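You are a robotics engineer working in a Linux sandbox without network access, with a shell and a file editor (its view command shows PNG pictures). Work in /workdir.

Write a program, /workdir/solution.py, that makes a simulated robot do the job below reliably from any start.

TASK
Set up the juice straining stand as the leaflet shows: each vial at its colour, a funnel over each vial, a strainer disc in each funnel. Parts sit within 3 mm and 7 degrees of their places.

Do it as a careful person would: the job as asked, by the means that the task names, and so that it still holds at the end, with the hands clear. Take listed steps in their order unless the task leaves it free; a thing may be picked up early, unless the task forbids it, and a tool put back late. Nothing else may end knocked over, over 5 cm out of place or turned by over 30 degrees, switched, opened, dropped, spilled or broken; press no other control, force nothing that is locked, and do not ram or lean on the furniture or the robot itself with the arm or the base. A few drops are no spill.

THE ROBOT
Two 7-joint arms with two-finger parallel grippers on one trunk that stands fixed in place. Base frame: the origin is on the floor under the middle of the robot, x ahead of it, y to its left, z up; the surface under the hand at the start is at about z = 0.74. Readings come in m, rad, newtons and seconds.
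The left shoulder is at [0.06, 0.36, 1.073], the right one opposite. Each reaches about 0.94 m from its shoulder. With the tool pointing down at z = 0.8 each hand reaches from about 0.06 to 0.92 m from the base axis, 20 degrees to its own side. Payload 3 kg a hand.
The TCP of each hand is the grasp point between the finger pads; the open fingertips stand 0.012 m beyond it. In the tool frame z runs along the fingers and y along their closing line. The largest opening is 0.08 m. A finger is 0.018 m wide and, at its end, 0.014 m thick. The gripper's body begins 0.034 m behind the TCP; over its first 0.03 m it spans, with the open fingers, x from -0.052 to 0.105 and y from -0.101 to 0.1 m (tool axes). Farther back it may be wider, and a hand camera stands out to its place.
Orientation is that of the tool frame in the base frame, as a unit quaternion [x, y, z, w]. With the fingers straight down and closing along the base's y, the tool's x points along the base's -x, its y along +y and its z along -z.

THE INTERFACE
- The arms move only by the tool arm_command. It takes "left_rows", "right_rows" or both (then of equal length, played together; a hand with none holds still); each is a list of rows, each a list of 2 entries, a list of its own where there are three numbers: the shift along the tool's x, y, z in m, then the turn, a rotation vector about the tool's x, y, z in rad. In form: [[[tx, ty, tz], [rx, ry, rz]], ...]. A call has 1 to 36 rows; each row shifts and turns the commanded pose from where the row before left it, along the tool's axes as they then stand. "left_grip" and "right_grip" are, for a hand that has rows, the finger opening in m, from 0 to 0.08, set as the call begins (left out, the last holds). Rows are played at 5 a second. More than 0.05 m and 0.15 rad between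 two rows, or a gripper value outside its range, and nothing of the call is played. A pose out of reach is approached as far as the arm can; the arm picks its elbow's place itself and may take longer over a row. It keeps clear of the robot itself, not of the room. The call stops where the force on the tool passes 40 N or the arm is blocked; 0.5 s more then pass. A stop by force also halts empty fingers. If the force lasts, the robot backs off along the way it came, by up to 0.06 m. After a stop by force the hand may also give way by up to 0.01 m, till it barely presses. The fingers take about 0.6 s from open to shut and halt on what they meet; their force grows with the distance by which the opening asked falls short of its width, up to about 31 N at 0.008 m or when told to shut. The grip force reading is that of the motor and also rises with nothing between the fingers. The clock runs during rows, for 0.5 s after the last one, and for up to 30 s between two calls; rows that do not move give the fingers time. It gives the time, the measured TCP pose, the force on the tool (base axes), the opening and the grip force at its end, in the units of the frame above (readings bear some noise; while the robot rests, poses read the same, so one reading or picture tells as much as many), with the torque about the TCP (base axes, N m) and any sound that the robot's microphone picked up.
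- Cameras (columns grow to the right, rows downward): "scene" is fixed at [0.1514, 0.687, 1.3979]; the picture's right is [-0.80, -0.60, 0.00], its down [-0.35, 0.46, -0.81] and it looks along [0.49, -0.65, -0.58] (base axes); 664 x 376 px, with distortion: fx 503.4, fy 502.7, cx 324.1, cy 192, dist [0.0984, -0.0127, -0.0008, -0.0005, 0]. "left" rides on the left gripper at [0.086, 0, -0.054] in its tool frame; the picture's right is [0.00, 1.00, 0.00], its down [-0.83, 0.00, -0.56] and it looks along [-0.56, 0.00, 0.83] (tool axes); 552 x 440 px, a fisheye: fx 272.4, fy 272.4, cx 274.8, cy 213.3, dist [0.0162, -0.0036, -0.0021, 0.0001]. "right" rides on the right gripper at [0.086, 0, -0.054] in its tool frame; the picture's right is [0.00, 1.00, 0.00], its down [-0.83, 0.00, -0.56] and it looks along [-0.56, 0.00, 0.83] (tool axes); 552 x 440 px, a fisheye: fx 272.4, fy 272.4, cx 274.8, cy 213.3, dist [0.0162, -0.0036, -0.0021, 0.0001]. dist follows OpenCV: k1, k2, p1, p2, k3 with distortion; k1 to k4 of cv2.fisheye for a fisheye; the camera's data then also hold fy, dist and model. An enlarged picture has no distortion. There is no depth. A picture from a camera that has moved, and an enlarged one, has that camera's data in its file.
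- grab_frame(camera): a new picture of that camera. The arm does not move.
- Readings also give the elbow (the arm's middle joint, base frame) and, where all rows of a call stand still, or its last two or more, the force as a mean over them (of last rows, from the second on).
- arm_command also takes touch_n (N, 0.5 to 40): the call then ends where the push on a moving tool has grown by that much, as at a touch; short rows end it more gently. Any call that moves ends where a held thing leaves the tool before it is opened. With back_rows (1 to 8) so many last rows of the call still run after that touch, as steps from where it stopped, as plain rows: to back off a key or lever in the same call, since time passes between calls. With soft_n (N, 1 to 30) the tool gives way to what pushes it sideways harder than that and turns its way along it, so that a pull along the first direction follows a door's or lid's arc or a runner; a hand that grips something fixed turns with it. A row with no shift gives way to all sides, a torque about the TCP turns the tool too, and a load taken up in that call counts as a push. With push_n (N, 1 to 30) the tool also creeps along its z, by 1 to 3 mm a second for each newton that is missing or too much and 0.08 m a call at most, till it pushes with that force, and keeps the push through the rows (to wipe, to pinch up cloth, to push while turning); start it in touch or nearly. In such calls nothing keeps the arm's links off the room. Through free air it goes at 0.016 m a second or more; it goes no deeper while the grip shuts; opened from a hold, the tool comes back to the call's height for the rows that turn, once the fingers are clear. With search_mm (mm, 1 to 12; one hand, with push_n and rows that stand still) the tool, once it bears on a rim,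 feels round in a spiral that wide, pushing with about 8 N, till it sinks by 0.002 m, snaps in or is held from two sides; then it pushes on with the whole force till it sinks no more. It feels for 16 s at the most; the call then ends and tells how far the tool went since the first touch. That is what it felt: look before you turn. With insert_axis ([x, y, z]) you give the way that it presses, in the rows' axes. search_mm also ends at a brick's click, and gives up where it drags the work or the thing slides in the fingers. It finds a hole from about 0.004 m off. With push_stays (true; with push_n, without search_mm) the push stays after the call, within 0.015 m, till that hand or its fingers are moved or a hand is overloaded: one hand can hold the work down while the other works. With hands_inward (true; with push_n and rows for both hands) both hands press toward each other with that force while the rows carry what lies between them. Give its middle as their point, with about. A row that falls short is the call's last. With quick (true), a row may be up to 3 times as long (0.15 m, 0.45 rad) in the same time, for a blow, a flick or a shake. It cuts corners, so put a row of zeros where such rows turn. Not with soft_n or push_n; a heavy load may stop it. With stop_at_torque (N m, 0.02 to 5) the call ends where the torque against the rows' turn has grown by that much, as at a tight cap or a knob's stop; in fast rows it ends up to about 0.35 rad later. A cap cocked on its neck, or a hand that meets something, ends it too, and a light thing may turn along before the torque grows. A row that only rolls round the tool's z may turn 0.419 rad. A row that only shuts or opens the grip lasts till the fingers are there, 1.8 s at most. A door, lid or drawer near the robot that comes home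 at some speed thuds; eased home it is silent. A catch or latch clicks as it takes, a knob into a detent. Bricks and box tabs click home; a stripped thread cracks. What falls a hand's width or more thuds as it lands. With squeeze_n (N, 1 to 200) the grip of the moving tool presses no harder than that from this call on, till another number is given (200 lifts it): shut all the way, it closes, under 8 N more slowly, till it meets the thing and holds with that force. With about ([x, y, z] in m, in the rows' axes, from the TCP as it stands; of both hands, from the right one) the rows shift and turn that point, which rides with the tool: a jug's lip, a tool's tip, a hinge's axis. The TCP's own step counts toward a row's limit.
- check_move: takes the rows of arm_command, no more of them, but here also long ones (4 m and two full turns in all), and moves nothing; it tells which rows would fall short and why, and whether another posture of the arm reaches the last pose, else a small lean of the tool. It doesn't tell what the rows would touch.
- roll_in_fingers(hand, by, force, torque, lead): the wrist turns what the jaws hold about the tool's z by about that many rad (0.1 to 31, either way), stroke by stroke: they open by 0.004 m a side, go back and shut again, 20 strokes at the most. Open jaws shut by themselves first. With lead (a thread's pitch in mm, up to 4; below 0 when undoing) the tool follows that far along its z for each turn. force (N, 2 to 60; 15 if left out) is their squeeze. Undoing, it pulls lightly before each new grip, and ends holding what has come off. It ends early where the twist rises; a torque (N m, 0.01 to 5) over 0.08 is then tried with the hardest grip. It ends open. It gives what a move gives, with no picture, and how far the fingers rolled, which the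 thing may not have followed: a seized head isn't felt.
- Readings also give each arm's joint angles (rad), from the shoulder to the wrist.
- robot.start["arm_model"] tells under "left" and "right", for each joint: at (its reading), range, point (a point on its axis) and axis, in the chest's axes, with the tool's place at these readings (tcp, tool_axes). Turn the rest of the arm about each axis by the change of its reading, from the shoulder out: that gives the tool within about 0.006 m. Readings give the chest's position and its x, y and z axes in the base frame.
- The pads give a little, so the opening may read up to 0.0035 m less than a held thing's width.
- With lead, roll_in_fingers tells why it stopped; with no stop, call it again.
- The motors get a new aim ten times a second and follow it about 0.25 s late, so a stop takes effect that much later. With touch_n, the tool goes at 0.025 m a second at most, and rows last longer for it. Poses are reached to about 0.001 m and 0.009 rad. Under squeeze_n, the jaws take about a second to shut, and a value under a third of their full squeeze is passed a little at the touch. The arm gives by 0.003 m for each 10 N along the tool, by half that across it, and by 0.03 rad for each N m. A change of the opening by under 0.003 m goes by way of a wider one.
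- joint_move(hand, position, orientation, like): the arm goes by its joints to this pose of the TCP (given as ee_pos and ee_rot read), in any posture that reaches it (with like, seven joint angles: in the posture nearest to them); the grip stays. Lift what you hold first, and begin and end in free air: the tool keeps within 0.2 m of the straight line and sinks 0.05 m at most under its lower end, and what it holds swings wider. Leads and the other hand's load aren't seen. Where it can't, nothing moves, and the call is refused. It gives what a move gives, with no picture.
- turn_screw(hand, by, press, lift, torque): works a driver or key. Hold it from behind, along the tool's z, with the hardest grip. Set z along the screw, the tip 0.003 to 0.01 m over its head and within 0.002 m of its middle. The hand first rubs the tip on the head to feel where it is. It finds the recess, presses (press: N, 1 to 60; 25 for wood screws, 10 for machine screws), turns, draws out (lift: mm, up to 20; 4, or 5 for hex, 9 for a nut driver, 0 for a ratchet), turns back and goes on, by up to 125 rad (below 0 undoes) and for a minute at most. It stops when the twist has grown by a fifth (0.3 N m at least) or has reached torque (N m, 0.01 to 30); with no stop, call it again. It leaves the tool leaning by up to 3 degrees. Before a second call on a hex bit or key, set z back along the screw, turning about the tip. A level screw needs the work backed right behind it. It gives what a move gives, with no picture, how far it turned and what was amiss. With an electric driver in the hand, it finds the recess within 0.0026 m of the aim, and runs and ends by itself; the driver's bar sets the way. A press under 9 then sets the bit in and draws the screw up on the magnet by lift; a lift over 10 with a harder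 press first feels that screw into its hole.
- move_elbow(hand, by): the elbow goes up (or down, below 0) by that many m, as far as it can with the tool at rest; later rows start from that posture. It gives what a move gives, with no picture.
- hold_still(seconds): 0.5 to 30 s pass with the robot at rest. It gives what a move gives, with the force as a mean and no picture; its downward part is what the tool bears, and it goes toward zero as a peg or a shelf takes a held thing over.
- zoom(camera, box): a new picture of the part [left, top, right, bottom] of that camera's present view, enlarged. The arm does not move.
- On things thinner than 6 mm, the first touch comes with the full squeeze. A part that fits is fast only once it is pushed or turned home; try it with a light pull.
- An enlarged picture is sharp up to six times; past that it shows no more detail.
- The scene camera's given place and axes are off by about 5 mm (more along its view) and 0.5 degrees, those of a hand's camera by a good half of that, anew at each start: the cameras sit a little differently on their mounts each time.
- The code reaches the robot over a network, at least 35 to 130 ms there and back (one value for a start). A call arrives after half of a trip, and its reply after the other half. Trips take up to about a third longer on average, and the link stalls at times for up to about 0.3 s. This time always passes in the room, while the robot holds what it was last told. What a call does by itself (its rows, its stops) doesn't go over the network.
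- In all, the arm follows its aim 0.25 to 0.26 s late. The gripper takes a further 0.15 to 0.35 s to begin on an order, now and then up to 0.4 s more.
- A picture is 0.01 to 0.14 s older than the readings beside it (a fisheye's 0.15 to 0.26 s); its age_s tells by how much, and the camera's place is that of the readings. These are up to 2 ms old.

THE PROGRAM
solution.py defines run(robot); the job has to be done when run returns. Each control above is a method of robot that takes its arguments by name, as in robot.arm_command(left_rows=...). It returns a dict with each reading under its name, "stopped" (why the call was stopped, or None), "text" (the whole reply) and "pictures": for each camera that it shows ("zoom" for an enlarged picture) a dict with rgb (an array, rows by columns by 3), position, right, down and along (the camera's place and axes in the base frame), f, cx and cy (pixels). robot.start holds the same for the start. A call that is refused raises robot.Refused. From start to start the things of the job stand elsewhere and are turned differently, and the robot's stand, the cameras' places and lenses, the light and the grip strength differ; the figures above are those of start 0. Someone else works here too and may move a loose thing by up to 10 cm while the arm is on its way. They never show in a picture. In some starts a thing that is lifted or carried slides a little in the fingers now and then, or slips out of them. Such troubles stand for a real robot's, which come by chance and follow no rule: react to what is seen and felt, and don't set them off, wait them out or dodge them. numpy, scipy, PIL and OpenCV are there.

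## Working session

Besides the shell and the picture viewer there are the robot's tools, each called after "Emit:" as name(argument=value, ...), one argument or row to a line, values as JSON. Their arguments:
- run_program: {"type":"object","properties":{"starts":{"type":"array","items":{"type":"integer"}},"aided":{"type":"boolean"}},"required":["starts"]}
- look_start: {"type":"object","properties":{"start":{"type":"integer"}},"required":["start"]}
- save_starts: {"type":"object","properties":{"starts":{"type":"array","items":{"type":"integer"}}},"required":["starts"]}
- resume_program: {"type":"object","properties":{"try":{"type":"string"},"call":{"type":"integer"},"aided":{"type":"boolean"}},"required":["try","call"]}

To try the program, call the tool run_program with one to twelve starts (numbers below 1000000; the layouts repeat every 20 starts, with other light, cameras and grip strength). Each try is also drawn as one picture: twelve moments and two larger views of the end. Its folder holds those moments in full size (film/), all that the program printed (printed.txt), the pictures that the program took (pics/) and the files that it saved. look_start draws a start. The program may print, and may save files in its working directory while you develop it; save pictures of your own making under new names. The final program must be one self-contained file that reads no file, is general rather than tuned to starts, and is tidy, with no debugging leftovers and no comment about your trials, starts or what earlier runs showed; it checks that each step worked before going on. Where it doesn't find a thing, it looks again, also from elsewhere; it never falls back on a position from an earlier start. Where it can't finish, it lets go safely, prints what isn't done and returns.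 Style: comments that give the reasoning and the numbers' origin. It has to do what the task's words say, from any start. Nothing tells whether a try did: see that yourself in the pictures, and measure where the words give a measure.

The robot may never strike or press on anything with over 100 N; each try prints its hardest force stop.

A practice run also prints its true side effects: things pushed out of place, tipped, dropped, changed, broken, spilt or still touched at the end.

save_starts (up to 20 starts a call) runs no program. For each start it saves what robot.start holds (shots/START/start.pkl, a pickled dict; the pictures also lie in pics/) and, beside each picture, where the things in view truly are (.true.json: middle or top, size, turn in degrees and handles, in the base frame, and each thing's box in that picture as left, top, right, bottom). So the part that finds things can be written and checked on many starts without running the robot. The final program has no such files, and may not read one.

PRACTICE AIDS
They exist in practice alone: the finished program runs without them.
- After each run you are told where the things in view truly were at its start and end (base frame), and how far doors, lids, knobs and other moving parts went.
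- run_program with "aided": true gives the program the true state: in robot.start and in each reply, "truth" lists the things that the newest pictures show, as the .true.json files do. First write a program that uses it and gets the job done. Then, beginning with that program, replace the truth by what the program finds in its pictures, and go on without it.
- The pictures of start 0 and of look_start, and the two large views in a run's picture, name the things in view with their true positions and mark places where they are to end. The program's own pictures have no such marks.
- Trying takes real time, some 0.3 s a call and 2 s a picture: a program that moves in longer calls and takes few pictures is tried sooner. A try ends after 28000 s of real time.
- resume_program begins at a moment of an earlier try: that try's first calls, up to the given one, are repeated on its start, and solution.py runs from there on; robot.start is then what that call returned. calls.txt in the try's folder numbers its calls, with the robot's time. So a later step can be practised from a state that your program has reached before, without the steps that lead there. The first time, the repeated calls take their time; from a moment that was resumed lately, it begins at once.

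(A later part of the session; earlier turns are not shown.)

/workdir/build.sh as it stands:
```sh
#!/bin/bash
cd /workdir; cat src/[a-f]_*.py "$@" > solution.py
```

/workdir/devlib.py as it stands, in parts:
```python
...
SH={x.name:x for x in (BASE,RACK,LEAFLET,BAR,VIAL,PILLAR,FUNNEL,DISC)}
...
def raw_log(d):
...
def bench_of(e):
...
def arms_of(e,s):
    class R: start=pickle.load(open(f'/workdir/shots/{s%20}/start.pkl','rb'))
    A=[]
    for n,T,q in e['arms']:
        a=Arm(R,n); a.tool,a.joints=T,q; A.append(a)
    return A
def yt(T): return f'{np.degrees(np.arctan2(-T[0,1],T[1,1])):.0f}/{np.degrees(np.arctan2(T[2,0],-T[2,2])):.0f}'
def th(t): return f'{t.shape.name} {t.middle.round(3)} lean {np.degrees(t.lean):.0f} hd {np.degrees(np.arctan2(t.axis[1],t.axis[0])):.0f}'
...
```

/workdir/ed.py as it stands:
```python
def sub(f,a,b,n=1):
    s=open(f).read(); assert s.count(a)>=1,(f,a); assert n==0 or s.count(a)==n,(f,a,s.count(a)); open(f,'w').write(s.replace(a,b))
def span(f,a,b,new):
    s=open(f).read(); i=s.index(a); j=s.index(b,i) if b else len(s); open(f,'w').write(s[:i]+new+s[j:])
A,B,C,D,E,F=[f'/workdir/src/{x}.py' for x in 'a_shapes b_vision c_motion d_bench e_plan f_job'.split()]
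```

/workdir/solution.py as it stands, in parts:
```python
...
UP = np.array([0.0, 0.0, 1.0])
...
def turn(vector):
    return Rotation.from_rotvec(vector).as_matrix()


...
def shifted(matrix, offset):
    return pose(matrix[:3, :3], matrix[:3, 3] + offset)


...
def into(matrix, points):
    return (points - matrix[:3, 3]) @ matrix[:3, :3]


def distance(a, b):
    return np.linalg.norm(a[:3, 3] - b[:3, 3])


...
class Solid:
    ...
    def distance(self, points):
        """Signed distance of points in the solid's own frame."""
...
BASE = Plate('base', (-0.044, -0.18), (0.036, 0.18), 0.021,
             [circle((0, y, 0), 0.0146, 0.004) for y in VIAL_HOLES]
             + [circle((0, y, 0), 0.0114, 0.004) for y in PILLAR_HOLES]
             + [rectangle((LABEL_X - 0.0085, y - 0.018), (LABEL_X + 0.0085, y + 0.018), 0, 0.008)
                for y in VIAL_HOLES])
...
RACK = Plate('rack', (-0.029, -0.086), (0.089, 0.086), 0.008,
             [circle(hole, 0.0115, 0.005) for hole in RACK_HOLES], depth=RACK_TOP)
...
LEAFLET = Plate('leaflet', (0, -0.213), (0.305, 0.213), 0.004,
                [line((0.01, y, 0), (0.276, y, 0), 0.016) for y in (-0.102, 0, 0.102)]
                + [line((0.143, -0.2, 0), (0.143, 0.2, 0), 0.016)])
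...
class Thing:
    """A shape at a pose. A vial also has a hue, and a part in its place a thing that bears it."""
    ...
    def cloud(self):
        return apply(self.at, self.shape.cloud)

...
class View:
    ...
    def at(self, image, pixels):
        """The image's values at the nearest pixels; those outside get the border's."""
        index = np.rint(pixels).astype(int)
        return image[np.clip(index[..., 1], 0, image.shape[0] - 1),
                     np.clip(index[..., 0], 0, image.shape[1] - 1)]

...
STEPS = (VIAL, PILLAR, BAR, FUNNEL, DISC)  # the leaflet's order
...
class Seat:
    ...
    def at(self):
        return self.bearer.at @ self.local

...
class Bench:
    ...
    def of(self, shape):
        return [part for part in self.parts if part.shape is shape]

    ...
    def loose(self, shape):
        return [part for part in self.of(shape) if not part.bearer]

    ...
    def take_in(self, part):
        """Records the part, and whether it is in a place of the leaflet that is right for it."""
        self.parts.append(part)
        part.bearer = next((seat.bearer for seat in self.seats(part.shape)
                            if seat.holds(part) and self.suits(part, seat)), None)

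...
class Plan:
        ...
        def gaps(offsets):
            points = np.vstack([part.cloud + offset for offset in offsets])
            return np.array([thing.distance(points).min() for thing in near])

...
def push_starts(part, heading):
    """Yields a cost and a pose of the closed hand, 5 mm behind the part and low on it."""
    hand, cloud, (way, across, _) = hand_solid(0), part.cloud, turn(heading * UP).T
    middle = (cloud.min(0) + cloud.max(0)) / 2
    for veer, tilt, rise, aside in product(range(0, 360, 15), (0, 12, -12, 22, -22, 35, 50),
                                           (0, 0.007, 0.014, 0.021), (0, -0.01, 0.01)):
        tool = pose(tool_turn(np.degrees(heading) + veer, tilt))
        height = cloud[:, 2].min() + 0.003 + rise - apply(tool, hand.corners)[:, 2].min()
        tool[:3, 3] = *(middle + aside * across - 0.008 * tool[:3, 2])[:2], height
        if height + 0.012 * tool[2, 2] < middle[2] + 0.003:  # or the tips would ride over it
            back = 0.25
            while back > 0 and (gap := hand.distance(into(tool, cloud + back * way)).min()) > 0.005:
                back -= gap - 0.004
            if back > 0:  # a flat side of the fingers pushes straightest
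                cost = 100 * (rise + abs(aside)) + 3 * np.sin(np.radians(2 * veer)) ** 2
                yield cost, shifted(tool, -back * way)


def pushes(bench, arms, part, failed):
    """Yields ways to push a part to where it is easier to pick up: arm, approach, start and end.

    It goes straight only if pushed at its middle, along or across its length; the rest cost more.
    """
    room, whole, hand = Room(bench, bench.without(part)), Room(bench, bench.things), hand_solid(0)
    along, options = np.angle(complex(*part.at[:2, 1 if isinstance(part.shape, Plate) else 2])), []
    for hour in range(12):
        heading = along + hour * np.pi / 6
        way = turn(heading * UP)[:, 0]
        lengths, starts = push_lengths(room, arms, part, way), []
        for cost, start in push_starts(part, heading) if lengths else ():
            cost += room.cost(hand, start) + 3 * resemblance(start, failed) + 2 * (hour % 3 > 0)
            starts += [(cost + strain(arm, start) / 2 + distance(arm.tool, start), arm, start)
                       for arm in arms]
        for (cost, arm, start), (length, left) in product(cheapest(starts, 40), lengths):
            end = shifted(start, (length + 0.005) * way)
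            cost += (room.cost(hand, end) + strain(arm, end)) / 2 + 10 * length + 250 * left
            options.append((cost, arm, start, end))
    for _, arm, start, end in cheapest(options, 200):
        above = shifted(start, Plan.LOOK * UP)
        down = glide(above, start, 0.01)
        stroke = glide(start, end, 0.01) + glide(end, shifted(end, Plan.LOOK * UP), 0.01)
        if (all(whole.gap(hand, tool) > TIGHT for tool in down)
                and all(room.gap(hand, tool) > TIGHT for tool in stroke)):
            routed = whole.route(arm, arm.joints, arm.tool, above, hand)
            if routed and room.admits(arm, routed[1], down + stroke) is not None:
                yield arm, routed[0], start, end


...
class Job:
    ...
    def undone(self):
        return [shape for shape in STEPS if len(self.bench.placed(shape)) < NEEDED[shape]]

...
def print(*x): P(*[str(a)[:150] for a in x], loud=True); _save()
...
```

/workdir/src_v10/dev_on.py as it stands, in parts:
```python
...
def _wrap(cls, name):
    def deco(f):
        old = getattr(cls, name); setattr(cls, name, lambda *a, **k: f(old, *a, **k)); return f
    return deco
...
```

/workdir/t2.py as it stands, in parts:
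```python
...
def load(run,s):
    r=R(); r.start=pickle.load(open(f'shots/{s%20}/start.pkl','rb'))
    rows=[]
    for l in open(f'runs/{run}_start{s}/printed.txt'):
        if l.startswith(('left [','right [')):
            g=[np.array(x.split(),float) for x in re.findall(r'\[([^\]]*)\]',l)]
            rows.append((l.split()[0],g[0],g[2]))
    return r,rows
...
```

```bash
cd /workdir; ./build.sh; grep -E "Taking|aside |push |plan funnel|push start|STOP" runs/028_start233/dbg.txt | cut -c1-135 | grep -v "aside funnel.*lean 5[89] hd.*lean 5[89] hd" | head -48; echo; awk '$1>1400 && $1<2000' runs/028_start233/dbg.txt | grep feel | cut -c1-100 | awk 'NR%2==0'; echo; awk '$1>100 && $1<110 || $1>640 && $1<760' runs/028_start253/dbg.txt | cut -c1-140 | grep -vE "admit|found|identify" | head -24
```

```text
 134.3 aside bar [0.769 0.162 0.752] lean 0 hd -17 -> bar [0.769 0.162 0.752] lean 0 hd -17 False
 151.0 plan funnel [ 0.656 -0.161  0.762] lean 48 hd 85 right gap 10 85/38>90/-10 to [ 0.66  -0.325  0.75 ] draw (0.5 6.0 8.0) 11s
 167.1   STOP right [ 0.66  -0.207  0.883] stopped in row 9 (right hand): the held thing left the tool; the commanded pose is now the m
 167.1 Taking stock: the right hand did not arrive: stopped in row 9 (right hand): the held thing left the tool; the commanded pose is 
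 262.6   STOP left [0.678 0.221 0.881] stopped in row 8 (left hand): the held thing left the tool; the commanded pose is now the measur
 262.6 Taking stock: the left hand did not arrive: stopped in row 8 (left hand): the held thing left the tool; the commanded pose is no
 310.9 aside vial [0.716 0.235 0.755] lean 89 hd -59 -> vial [0.716 0.235 0.755] lean 89 hd -59 False
 409.2 aside vial [0.715 0.236 0.755] lean 88 hd -60 -> vial [0.65  0.348 0.754] lean 90 hd 91 True
 429.4   STOP left [0.648 0.332 0.805] stopped in row 7 (left hand): the held thing left the tool; the commanded pose is now the measur
 429.4 Taking stock: the left hand did not arrive: stopped in row 7 (left hand): the held thing left the tool; the commanded pose is no
 705.4 aside bar [0.769 0.162 0.752] lean 0 hd -11 -> bar [0.769 0.162 0.752] lean 0 hd -11 False
 705.4   push start left [ 0.761 -0.031  0.757] 178/12
 760.3 push bar [0.769 0.162 0.752] lean 0 hd -11 True
 809.0 plan funnel [ 0.773 -0.205  0.758] lean 59 hd 3 right gap 10 3/0>-15/-59 to [0.657 0.162 0.808] draw (6.0 0.3 2.0) 5s
 846.2 plan funnel [ 0.66  -0.272  0.778] lean 0 hd 2 right gap 12 45/-10>60/-10 to [0.658 0.107 0.808] draw (0.0 0.0 0.0) 1s
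 886.4 plan funnel [ 0.706 -0.406  0.768] lean 0 hd -143 right gap 12 60/-0>60/-0 to [0.658 0.051 0.808] draw (0.0 0.0 0.0) 1s
 926.0 plan funnel [ 0.843 -0.295  0.768] lean 0 hd -124 right gap 12 30/-20>60/-20 to [ 0.658 -0.005  0.808] draw (0.0 0.0 0.0) 1s
 960.7   push start right [ 0.82  -0.11   0.757] 17/-12
1023.0 push funnel [ 0.683 -0.153  0.758] lean 58 hd 17 True
1023.0   push start right [ 0.81  -0.175  0.771] -10/-12
1087.4 push funnel [ 0.67  -0.156  0.758] lean 59 hd 20 True
1087.4 aside funnel [ 0.67  -0.156  0.758] lean 60 hd 21 -> funnel [ 0.67  -0.156  0.758] lean 60 hd 21 False
1087.4   push start right [ 0.797 -0.162  0.755] 6/0
1154.1 push funnel [ 0.67  -0.156  0.758] lean 60 hd 21 True
1154.1   push start right [ 0.568 -0.144  0.755] 80/0
1215.5 push funnel [ 0.67  -0.156  0.758] lean 58 hd 22 True
1215.5   push start right [ 0.558 -0.194  0.771] -160/-12
1284.8 push funnel [ 0.669 -0.157  0.758] lean 59 hd 20 True
1284.8   push start right [ 0.793 -0.174  0.755] -100/0
1355.6 push funnel [ 0.67  -0.158  0.758] lean 58 hd 23 True
1355.6   push start right [ 0.789 -0.174  0.755] 80/0
1416.7 push funnel [ 0.663 -0.157  0.758] lean 58 hd 20 True
1416.7   push start right [ 0.542 -0.133  0.771] 170/-12
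1486.1 push funnel [ 0.659 -0.158  0.758] lean 59 hd 20 True
1486.1   push start right [ 0.565 -0.141  0.772] -85/35
1556.3 push funnel [ 0.66  -0.159  0.758] lean 58 hd 21 True
1556.3   push start right [ 0.711 -0.155  0.778] -100/22
1630.0 push funnel [ 0.659 -0.159  0.758] lean 58 hd 21 True
1630.0   push start right [ 0.758 -0.128  0.755] 109/0
1694.0 push funnel [ 0.64  -0.16   0.758] lean 58 hd 19 True
1694.0   push start right [ 0.542 -0.192  0.755] 94/0
1758.5 push funnel [ 0.639 -0.16   0.758] lean 59 hd 20 True
1777.3   push start left [ 0.542 -0.192  0.755] -86/0
1844.6 push funnel [ 0.639 -0.161  0.758] lean 59 hd 20 True
1861.7   push start right [ 0.756 -0.128  0.755] 109/0
1917.4 push funnel [ 0.639 -0.161  0.758] lean 58 hd 20 True
1917.4   push start right [ 0.666 -0.15   0.778] -71/22
1986.6 push funnel [ 0.623 -0.165  0.758] lean 58 hd 20 True

1438.2   feel 6 (-0.3 -1.2 -0.2) 5mr F [0.1, -0.4, 0.9] w 0.0 
1512.2   feel 6 (1.3 -0.3 -0.6) 2mr F [-0.3, -0.1, -0.3] w 0.0 
1582.6   feel 6 (-0.3 1.1 0.3) 5mr F [-0.3, 0.0, -0.4] w 0.0 
1651.5   feel 6 (0.4 -1.0 -0.5) 6mr F [-0.9, 0.3, 1.2] w 0.0 
1716.9   feel 6 (1.2 -0.4 0.5) 2mr F [-0.4, 0.0, 0.4] w 0.0 
1793.4   feel 6 (0.3 1.4 0.8) 3mr F [0.5, -0.1, -1.1] w 0.0 
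1874.8   feel 6 (0.4 1.2 -0.2) 9mr F [-0.2, -0.3, 0.3] w 0.0 
1943.3   feel 6 (-0.9 -0.1 -0.4) 1mr F [1.0, 0.1, 0.9] w 0.0 

 103.9 aside? bar [0.77  0.161 0.752] lean 0 hd 61
 103.9 aside bar [0.77  0.161 0.752] lean 0 hd 61 -> bar [0.77  0.161 0.752] lean 0 hd 61 False
 646.3 plan funnel [ 0.772 -0.206  0.758] lean 59 hd 3 right gap 10 3/-0>15/-59 to [0.657 0.16  0.808] draw (6.0 0.3 2.0) 6s
 653.4 refit funnel [ 0.772 -0.204  0.758] lean 60 hd 3 (0.2 2.4 -0.0) sc 0.59 sh 0.85 True [80] 
 657.0   feel 6 (-1.3 -0.1 -0.4) 3mr F [0.4, -0.3, -0.6] w 0.054 
 665.8   held view 81 sc 0.60 slip (-0.6 0.3 -0.0) [-0.1 -0.1  0.1] w 0.0421
 665.8 refit bar [0.659 0.05  0.836] lean 0 hd 35 (1.3 1.6 0.0) sc 0.83 sh 0.82 True [81] placed
 667.9   feel 4 (0.3 0.2 -1.7) 4mr F [0.0, 0.6, 0.2] w 0.0421 
 676.9   feel 3 (0.3 0.5 5.5) 2mr F [-1.4, -0.7, 0.2] w 0.0421 the force on the tool changed by as much as 
 680.7   centre sc 0.69 sh 0.37 off (-1.7 2.4 0.0) moved (1.8 -2.4 0.3) base [0.658  0.0485 0.761 ]
 683.7 refit funnel [0.66  0.161 0.836] lean 0 hd 31 (4.6 -1.9 0.0) sc 0.72 sh 0.66 True [83] placed
 683.7 Taking stock: the funnel did not stay in its place.
 710.0 refit disc [ 0.549 -0.084  0.763] lean 0 hd 52 (0.0 2.1 -0.0) sc 0.66 sh 1.00 True [84] 
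 710.0 no plan for ['funnel [ 0.655 -0.163  0.762] lean 50 hd 82'] 0s
 710.0 aside? funnel [ 0.655 -0.163  0.762] lean 50 hd 82
 710.0 no plan for ['funnel [ 0.655 -0.163  0.762] lean 50 hd 82'] 0s
 710.0 plan funnel [ 0.655 -0.163  0.762] lean 50 hd 82 right gap 10 -98/30>-98/23 to [0.518 0.026 0.743] draw (-35.7 4.8 8.0) 7s
 730.5 refit funnel [ 0.656 -0.162  0.762] lean 48 hd 85 (1.1 0.9 0.0) sc 0.33 sh 0.71 True [87] 
 734.4   feel 6 (-0.5 0.9 -0.2) 5mr F [-0.2, 0.1, 0.2] w 0.0539 
 744.4   held view 88 sc 0.81 slip (0.4 0.3 -0.6) [-0.1  0.5 -0.2] w 0.0407
 746.3   feel 4 (1.2 1.9 -0.9) 7mr F [0.0, 0.7, 0.1] w 0.0407 
 752.3   feel 3 (-0.9 -1.2 10.7) 4mr F [-0.2, -0.1, -0.8] w 0.0407 the force on the tool changed by as much as 
 755.8 refit funnel [0.521 0.048 0.758] lean 58 hd 86 (2.3 -1.8 0.0) sc 0.12 sh 1.00 True [89] 
 755.8 placed funnel (-0.3 -1.5 -0.0) view 89
```

```bash
cd /workdir; export OMP_NUM_THREADS=1 OPENBLAS_NUM_THREADS=1; cat > t83.py <<'EOF'
from devlib import *
import re
for d in sys.argv[1:]:
    L=raw_log(d); s=int(d.split('start')[1])
    for line in [l for l in open(f'runs/{d}/dbg.txt') if ' push? ' in l][::3 if d.endswith('233') else 1]:
        t=float(line.split()[0]); name=line.split()[2]; m=np.array(re.search(r'\[(.*?)\]',line).group(1).split(),float)
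        e=next(e for e in L if e['t']>t+.2); e0=[x for x in L if x['t']<=t+.2][-1]; B=bench_of(e); A=arms_of(e0,s)
        part=min(B.of(SH[name]),key=lambda p:np.linalg.norm(p.middle-m)); t0=time.time()
        W=list(islice(pushes(B,A,part,[]),1))
        print(d[-3:],th(part),*[f'| {a.name[0]} from {((st[:3,3]-part.middle)*1e3).round()} {yt(st)} by {((en-st)[:2,3]*1e3).round()}' for a,_,st,en in W],f'{time.time()-t0:.0f}s',flush=True)
EOF
R1="028_start233 028_start219"; R2="027_start216 027_start218 028_start253"
(python t83.py $R1 > /tmp/a.txt & python t83.py $R2 > /tmp/b.txt; wait); cat /tmp/a.txt /tmp/b.txt
cat > e25.py <<'EOF'
from ed import *
span(E,"            back = 0.25\n","\n\ndef pushes(","""            back = 0.25
            while back > 0 and (gaps := hand.distance(into(tool, cloud + back * way))).min() > 0.001:
                back -= max(gaps.min(), 0.0015)
            # It has to be the fingers that meet it; the hand's body would only brush over it.
            if back > 0 and into(tool, cloud[gaps.argmin()] + back * way)[2] > -0.03:
                skew = np.sin(np.radians(2 * veer)) ** 2  # a flat side of them pushes straightest
                yield 100 * (rise + abs(aside)) + 3 * skew, shifted(tool, -(back + 0.005) * way)
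""")
sub(E,"""            while back > 0 and (gaps := hand.distance(into(tool, cloud + back * way))).min() > 0.001:
""","""            while back > 0 and min(gaps := hand.distance(into(tool, cloud + back * way))) > 0.001:
""".replace("min(gaps := hand.distance(into(tool, cloud + back * way))) > 0.001","(gaps := hand.distance(into(tool, cloud + back * way))).min() > 1e-3"))
EOF
python e25.py; ./build.sh; awk 'length>100' solution.py; echo; (python t83.py $R1 > /tmp/a.txt & python t83.py $R2 > /tmp/b.txt; wait); cat /tmp/a.txt /tmp/b.txt
```

```text
233 bar [0.769 0.162 0.752] lean 0 hd -11 | l from [  -8. -193.    5.] 178/12 by [  4. 135.] 6s
233 funnel [ 0.67  -0.156  0.758] lean 60 hd 21 | r from [140. -18.  13.] -9/-12 by [-35.   6.] 5s
233 funnel [ 0.669 -0.157  0.758] lean 59 hd 20 | r from [124. -17.  -3.] -100/0 by [-34.   6.] 4s
233 funnel [ 0.659 -0.158  0.758] lean 59 hd 20 | r from [125.  -7.  -3.] 95/0 by [-34.   6.] 4s
233 funnel [ 0.639 -0.161  0.758] lean 59 hd 19 | r from [-98. -32.  -3.] 94/0 by [33. 11.] 7s
233 funnel [ 0.622 -0.164  0.758] lean 58 hd 19 | r from [44. 14. 21.] -71/22 by [-52. -18.] 7s
219 bar [0.546 0.205 0.752] lean 0 hd -109 | l from [34. -1.  5.] -1/-12 by [-35.   1.] 7s
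216 disc [0.544 0.021 0.752] lean 105 hd 66 | r from [-17.  11.  15.] 156/50 by [-27. -59.] 6s
216 disc [ 0.526 -0.007  0.752] lean 106 hd 107 | r from [-9. 41.  4.] 17/-12 by [ 10. -34.] 8s
216 disc [ 0.533 -0.033  0.752] lean 106 hd 105 | r from [-10.  41.   5.] 15/-22 by [ 20. -72.] 8s
218 bar [0.516 0.061 0.752] lean 0 hd 97 | l from [  -4. -193.    5.] -2/12 by [  5. 185.] 5s
253 bar [0.769 0.161 0.752] lean 0 hd 71 | l from [  -8. -193.    5.] 178/12 by [  4. 135.] 6s

233 bar [0.769 0.162 0.752] lean 0 hd -11 | l from [  -8. -193.    5.] 178/12 by [  4. 135.] 6s
233 funnel [ 0.67  -0.156  0.758] lean 60 hd 21 | r from [60. -7.  6.] -99/12 by [-35.   6.] 5s
233 funnel [ 0.669 -0.157  0.758] lean 59 hd 20 | r from [47.  4. 21.] -85/22 by [-34.   6.] 5s
233 funnel [ 0.659 -0.158  0.758] lean 59 hd 20 | r from [-31.  18.  21.] -100/22 by [34. -6.] 5s
233 funnel [ 0.639 -0.161  0.758] lean 59 hd 19 7s
233 funnel [ 0.622 -0.164  0.758] lean 58 hd 19 | r from [42. 25. 21.] -86/22 by [-52. -18.] 7s
219 bar [0.546 0.205 0.752] lean 0 hd -109 | l from [35. -1.  5.] -1/-12 by [-35.   1.] 6s
216 disc [0.544 0.021 0.752] lean 105 hd 66 | r from [-17.  11.   8.] 156/50 by [-27. -59.] 7s
216 disc [ 0.526 -0.007  0.752] lean 106 hd 107 | r from [-10.  42.   4.] 17/-12 by [ 10. -34.] 9s
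216 disc [ 0.533 -0.033  0.752] lean 106 hd 105 | r from [-10.  43.   5.] 15/-22 by [ 20. -72.] 9s
218 bar [0.516 0.061 0.752] lean 0 hd 97 | l from [  -4. -193.    5.] -2/12 by [  5. 185.] 5s
253 bar [0.769 0.161 0.752] lean 0 hd 71 | l from [  -8. -193.    5.] 178/12 by [  4. 135.] 6s
```

```bash
cd /workdir; export OMP_NUM_THREADS=1 OPENBLAS_NUM_THREADS=1; cat > e26.py <<'EOF'
from ed import *
sub(E,"""    It goes straight only if pushed at its middle, along or across its length; the rest cost more.
""","""    It goes straight only if pushed at its middle, along or across its length; the rest cost more.
    The base's directions are tried too, since the gaps in which a part gets stuck run that way.
""")
sub(E,"""    for hour in range(12):
        heading = along + hour * np.pi / 6
        way = turn(heading * UP)[:, 0]
""","""    hours = np.arange(12) * np.pi / 6
    for heading in np.r_[along + hours, np.angle(complex(*bench.base.at[:2, 0])) + hours[::3]]:
        way, skew = turn(heading * UP)[:, 0], abs(np.sin(2 * (heading - along)))
""")
sub(E,"+ 2 * (hour % 3 > 0)","+ 2.3 * skew")
EOF
python e26.py; ./build.sh; awk 'length>100' solution.py; R1="028_start233 028_start219"; R2="027_start216 027_start218 028_start253"; sed -i "s/\[::3 if d.endswith('233') else 1\]/[slice(1,None,2) if d.endswith('233') else slice(None)]/" t83.py; (python t83.py $R1 > /tmp/a.txt & python t83.py $R2 > /tmp/b.txt; wait); cat /tmp/a.txt /tmp/b.txt; grep -n "" runs/028_start233/calls.txt | awk -F'[ :]+' 'NR<3'; grep -nE " 9(5[0-9]|6[0-3])\.[0-9]+" runs/028_start233/calls.txt | cut -c1-110 | tail -6; cat src/dev_x.py src/dev_extra.py
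```

```text
233 funnel [ 0.683 -0.153  0.758] lean 58 hd 17 | r from [-32.  -0.  20.] -73/22 by [72. 21.] 11s
233 funnel [ 0.67  -0.156  0.758] lean 60 hd 21 | r from [-32.  11.  20.] -90/22 by [75. -0.] 8s
233 funnel [ 0.669 -0.157  0.758] lean 59 hd 20 | r from [48. 11. 21.] -90/22 by [-85.   0.] 10s
233 funnel [ 0.663 -0.157  0.758] lean 58 hd 20 | r from [-32.  11.  21.] -90/22 by [75. -0.] 9s
233 funnel [ 0.659 -0.158  0.758] lean 59 hd 20 | r from [48. 11. 21.] -90/22 by [-75.  -0.] 8s
233 funnel [ 0.641 -0.16   0.758] lean 59 hd 19 | r from [48. 11. 21.] -90/22 by [-75.   0.] 9s
233 funnel [ 0.639 -0.161  0.758] lean 59 hd 19 | r from [48. 11. 21.] -90/22 by [-75.   0.] 11s
233 funnel [ 0.622 -0.164  0.758] lean 58 hd 19 | r from [42. 25. 21.] -86/22 by [-52. -18.] 11s
219 bar [0.546 0.205 0.752] lean 0 hd -109 | l from [35. -1.  5.] -1/-12 by [-35.   1.] 9s
216 disc [0.544 0.021 0.752] lean 105 hd 66 | r from [-17.  11.   8.] 156/50 by [-27. -59.] 10s
216 disc [ 0.526 -0.007  0.752] lean 106 hd 107 | r from [-10.  42.   4.] 17/-12 by [ 10. -34.] 11s
216 disc [ 0.533 -0.033  0.752] lean 106 hd 105 | r from [-10.  43.   5.] 15/-22 by [ 20. -72.] 12s
218 bar [0.516 0.061 0.752] lean 0 hd 97 | l from [  -4. -193.    5.] -2/12 by [  5. 185.] 7s
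253 bar [0.769 0.161 0.752] lean 0 hd 71 | l from [  -8. -193.    5.] 178/12 by [  4. 135.] 8s
1:1 2.5 s arm_command
2:2 5.5 s arm_command
470:470 955.2 s arm_command
471:471 956.4 s arm_command
472:472 957.6 s arm_command
473:473 958.8 s arm_command
474:474 960.7 s arm_command
475:475 960.8 s grab_frame

def run(robot):
    np.set_printoptions(precision=3, suppress=True)
    r = robot.start
    n = 'left' if r['left_ee_pos'][2] < r['right_ee_pos'][2] else 'right'
    def show(r): print(r['time_s'], r[n + '_ee_pos'], r[n + '_ee_rot'], r[n + '_joint angles'], r[n + '_elbow'], r.get('stopped'), r['text'][:160] if 'text' in r else '')
    show(r)
    for by in (0.03, 0.2, 0.2):
        try: show(robot.move_elbow(hand=n, by=by))
        except robot.Refused as e: print('refused', e)

@_wrap(Job, 'finish')
def _(old, self):
    b = self.bench
    if not self.undone():
        for y, h in ((.09, 180), (-.09, 180), (.1, -90), (-.1, 90)):
            v = self.look_at(apply(b.base.at, np.array([0, y, 0.04])), 1, np.radians(h)); P('extra', y, h, [(x.n, _yt(x.tool), into(b.base.at, x.eye).round(3)) for x in v])
        for y in (-.08, .08):
            v = self.look_at(apply(b.base.at, np.array([0.13, y, 0.04])), 1); P('extra', y, 'over', [(x.n, _yt(x.tool), into(b.base.at, x.eye).round(3)) for x in v])
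    old(self)
    for c in ('scene', 'left', 'right'):
        for t in self.robot.grab_frame(camera=c).get('truth', []): P('TRUTH', t)
```

```bash
cd /workdir; export OMP_NUM_THREADS=1; cat > mkresume.py <<'EOF'
# usage: mkresume.py RUN time  -> src/dev_resume.py
from devlib import *
d,t=sys.argv[1],float(sys.argv[2]); s=int(d.split('start')[1]); L=raw_log(d); e=next(e for e in L if e['t']>t+.2); e0=[x for x in L if x['t']<=t+.2][-1]
st=pickle.load(open(f'shots/{s%20}/start.pkl','rb'))
S=dict(things=[(n,at.tolist(),None if h is None else float(h)) for n,at,h,_ in e['things']],hues=[float(h) for h in e['hues']],mounts={x['cam']:x['mount'].tolist() for x in L},arm=e0['arm'],model=st['arm_model'],chest=st['chest position'])
open('src/dev_resume.py','w').write(f'''

_S = {S!r}
@_wrap(Job, '__init__')
def _(old, self, robot):
    robot.start.setdefault('arm_model', _S['model']); robot.start['arm_model'] = _S['model']; robot.start.setdefault('chest position', _S['chest']); old(self, robot)
@_wrap(Job, 'survey')
def _(old, self):
    b = self.bench; b.label_hues = _S['hues']
    for sh in (BASE, RACK, LEAFLET, *STEPS):
        for n, at, hue in _S['things']:
            if n == sh.name:
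                t = Thing(sh, np.array(at)); t.hue = hue
                if sh in STEPS: b.take_in(t)
                else: setattr(b, n, t)
    b.origin = b.base.middle
    for i, a in enumerate(self.arms):
        a.mount.error = np.array(_S['mounts'][i])
        if a.name == _S['arm']: self.arm = a
    self.scene = b.loose(self.undone()[0])[0].middle
    return []
''')
EOF
python mkresume.py 028_start233 960.7; python lint.py solution.py; rm -rf src_v11; cp -r src src_v11; ./build.sh src/dev_on.py src/dev_resume.py
```

```text
unused def run
2358 lines
```

Emit:
resume_program(
  try="028_start233",
  call=474,
)

```text
start 233: the program ran to its end; ended at 1435 s after 265 calls; force stops 0; side effects: none; picture: runs/029_start233/film.png
truly, at the start (base frame, m): pillar middle [0.572, 0.217, 0.786], turned -73.0 degrees; pillar middle [0.497, 0.354, 0.786], turned -98.0 degrees; bridge bar middle [0.77, 0.162, 0.746], turned -92.0 degrees; red vial middle [0.624, 0.385, 0.771], turned -157.0 degrees; filter funnel middle [0.656, -0.162, 0.761], turned 6.0 degrees; strainer disc middle [0.549, -0.084, 0.762], turned 96.0 degrees; yellow vial middle [0.689, 0.28, 0.771], turned -117.0 degrees; filter funnel middle [0.66, -0.27, 0.778], turned -90.0 degrees; strainer disc middle [0.518, -0.145, 0.762], turned -98.0 degrees; green vial middle [0.678, 0.568, 0.771], turned 33.0 degrees; filter funnel middle [0.706, -0.406, 0.768], turned 92.0 degrees; strainer disc middle [0.604, -0.363, 0.762], turned 37.0 degrees; blue vial middle [0.514, 0.283, 0.771], turned 143.0 degrees; filter funnel middle [0.773, -0.204, 0.757], turned -88.0 degrees; strainer disc middle [0.542, -0.234, 0.762], turned -86.0 degrees; purple vial middle [0.678,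 0.344, 0.771], turned -177.0 degrees
truly, at the end (base frame, m): pillar middle [0.659, 0.208, 0.794], turned -73.0 degrees; pillar middle [0.659, -0.108, 0.794], turned -97.0 degrees; bridge bar middle [0.659, 0.05, 0.83], turned -90.0 degrees; red vial middle [0.658, 0.162, 0.779], turned -157.0 degrees; filter funnel middle [0.658, -0.062, 0.836], turned 127.0 degrees; strainer disc middle [0.66, 0.163, 0.862], turned 97.0 degrees; yellow vial middle [0.66, 0.107, 0.779], turned -7.0 degrees; filter funnel middle [0.66, 0.106, 0.836], turned -71.0 degrees; strainer disc middle [0.66, 0.106, 0.862], turned -100.0 degrees; green vial middle [0.658, 0.049, 0.779], turned 33.0 degrees; filter funnel middle [0.658, 0.049, 0.836], turned 92.0 degrees; strainer disc middle [0.659, 0.049, 0.862], turned 44.0 degrees; blue vial middle [0.66, -0.007, 0.779], turned 157.0 degrees; filter funnel middle [0.658, 0.163, 0.836], turned -102.0 degrees; strainer disc middle [0.66, -0.007, 0.862], turned -85.0 degrees; purple vial middle [0.658, -0.063, 0.779], turned -175.0 degrees
989 aside funnel [ 0.683 -0.154  0.758] lean 59 hd 17 -> funnel [ 0.683 -0.154  0.758] lean 59 hd 17 False
1056 identify funnel [ 0.742 -0.14   0.76 ] lean 90 hd 15 -> funnel [ 0.742 -0.14   0.76 ] lean 90 hd 16 0.68 [9, 10, 11] 3s
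1056 push funnel [ 0.683 -0.154  0.758] lean 59 hd 17 True
1100 aside funnel [ 0.742 -0.14   0.761] lean 90 hd 16 -> funnel [0.516 0.05  0.761] lean 91 hd 120 True
1348 inspect 41 43 b(-0.4 0.3) f(-0.8 0.5) f(0.4 -0.2) f(-0.6 -0.4) f(-1.3 -0.7) f(-0.5 0.2) d(-1.9 1.3) d(0.2 0.1) d(-0.7 -0.4) d(-2.3 -0.4) d(-0.7 -0.4)
1403 inspect 47 49 b(-0.4 0.4) f(-0.7 1.3) f(0.4 -0.4) f(-0.7 -0.5) f(0.7 1.2) f(-0.4 0.3) d(-0.1 0.9) d(0.2 0.1) d(-0.9 -0.5) d(0.8 1.6) d(-0.9 -0.2)
1429 inspect 51 53 b(-0.5 0.4) f(-0.7 1.2) f(0.3 -0.3) f(-0.8 -0.5) f(-0.2 0.4) f(-0.5 0.3) d(-0.0 1.0) d(0.1 0.1) d(-1.0 -0.5) d(-0.3 -0.4) d(-1.0 -0.2)
1435 The stand is set up.
1435 end real 1458
```

```bash
cd /workdir; ./build.sh; awk 'length>100' solution.py; python lint.py solution.py; grep -nE "open\(|pickle|_wrap|dbg" solution.py; md5sum solution.py
```

```text
unused def run
2358 lines
5abc6fb6c2fdda0e21bdc8f2fc2f4f83  solution.py
```

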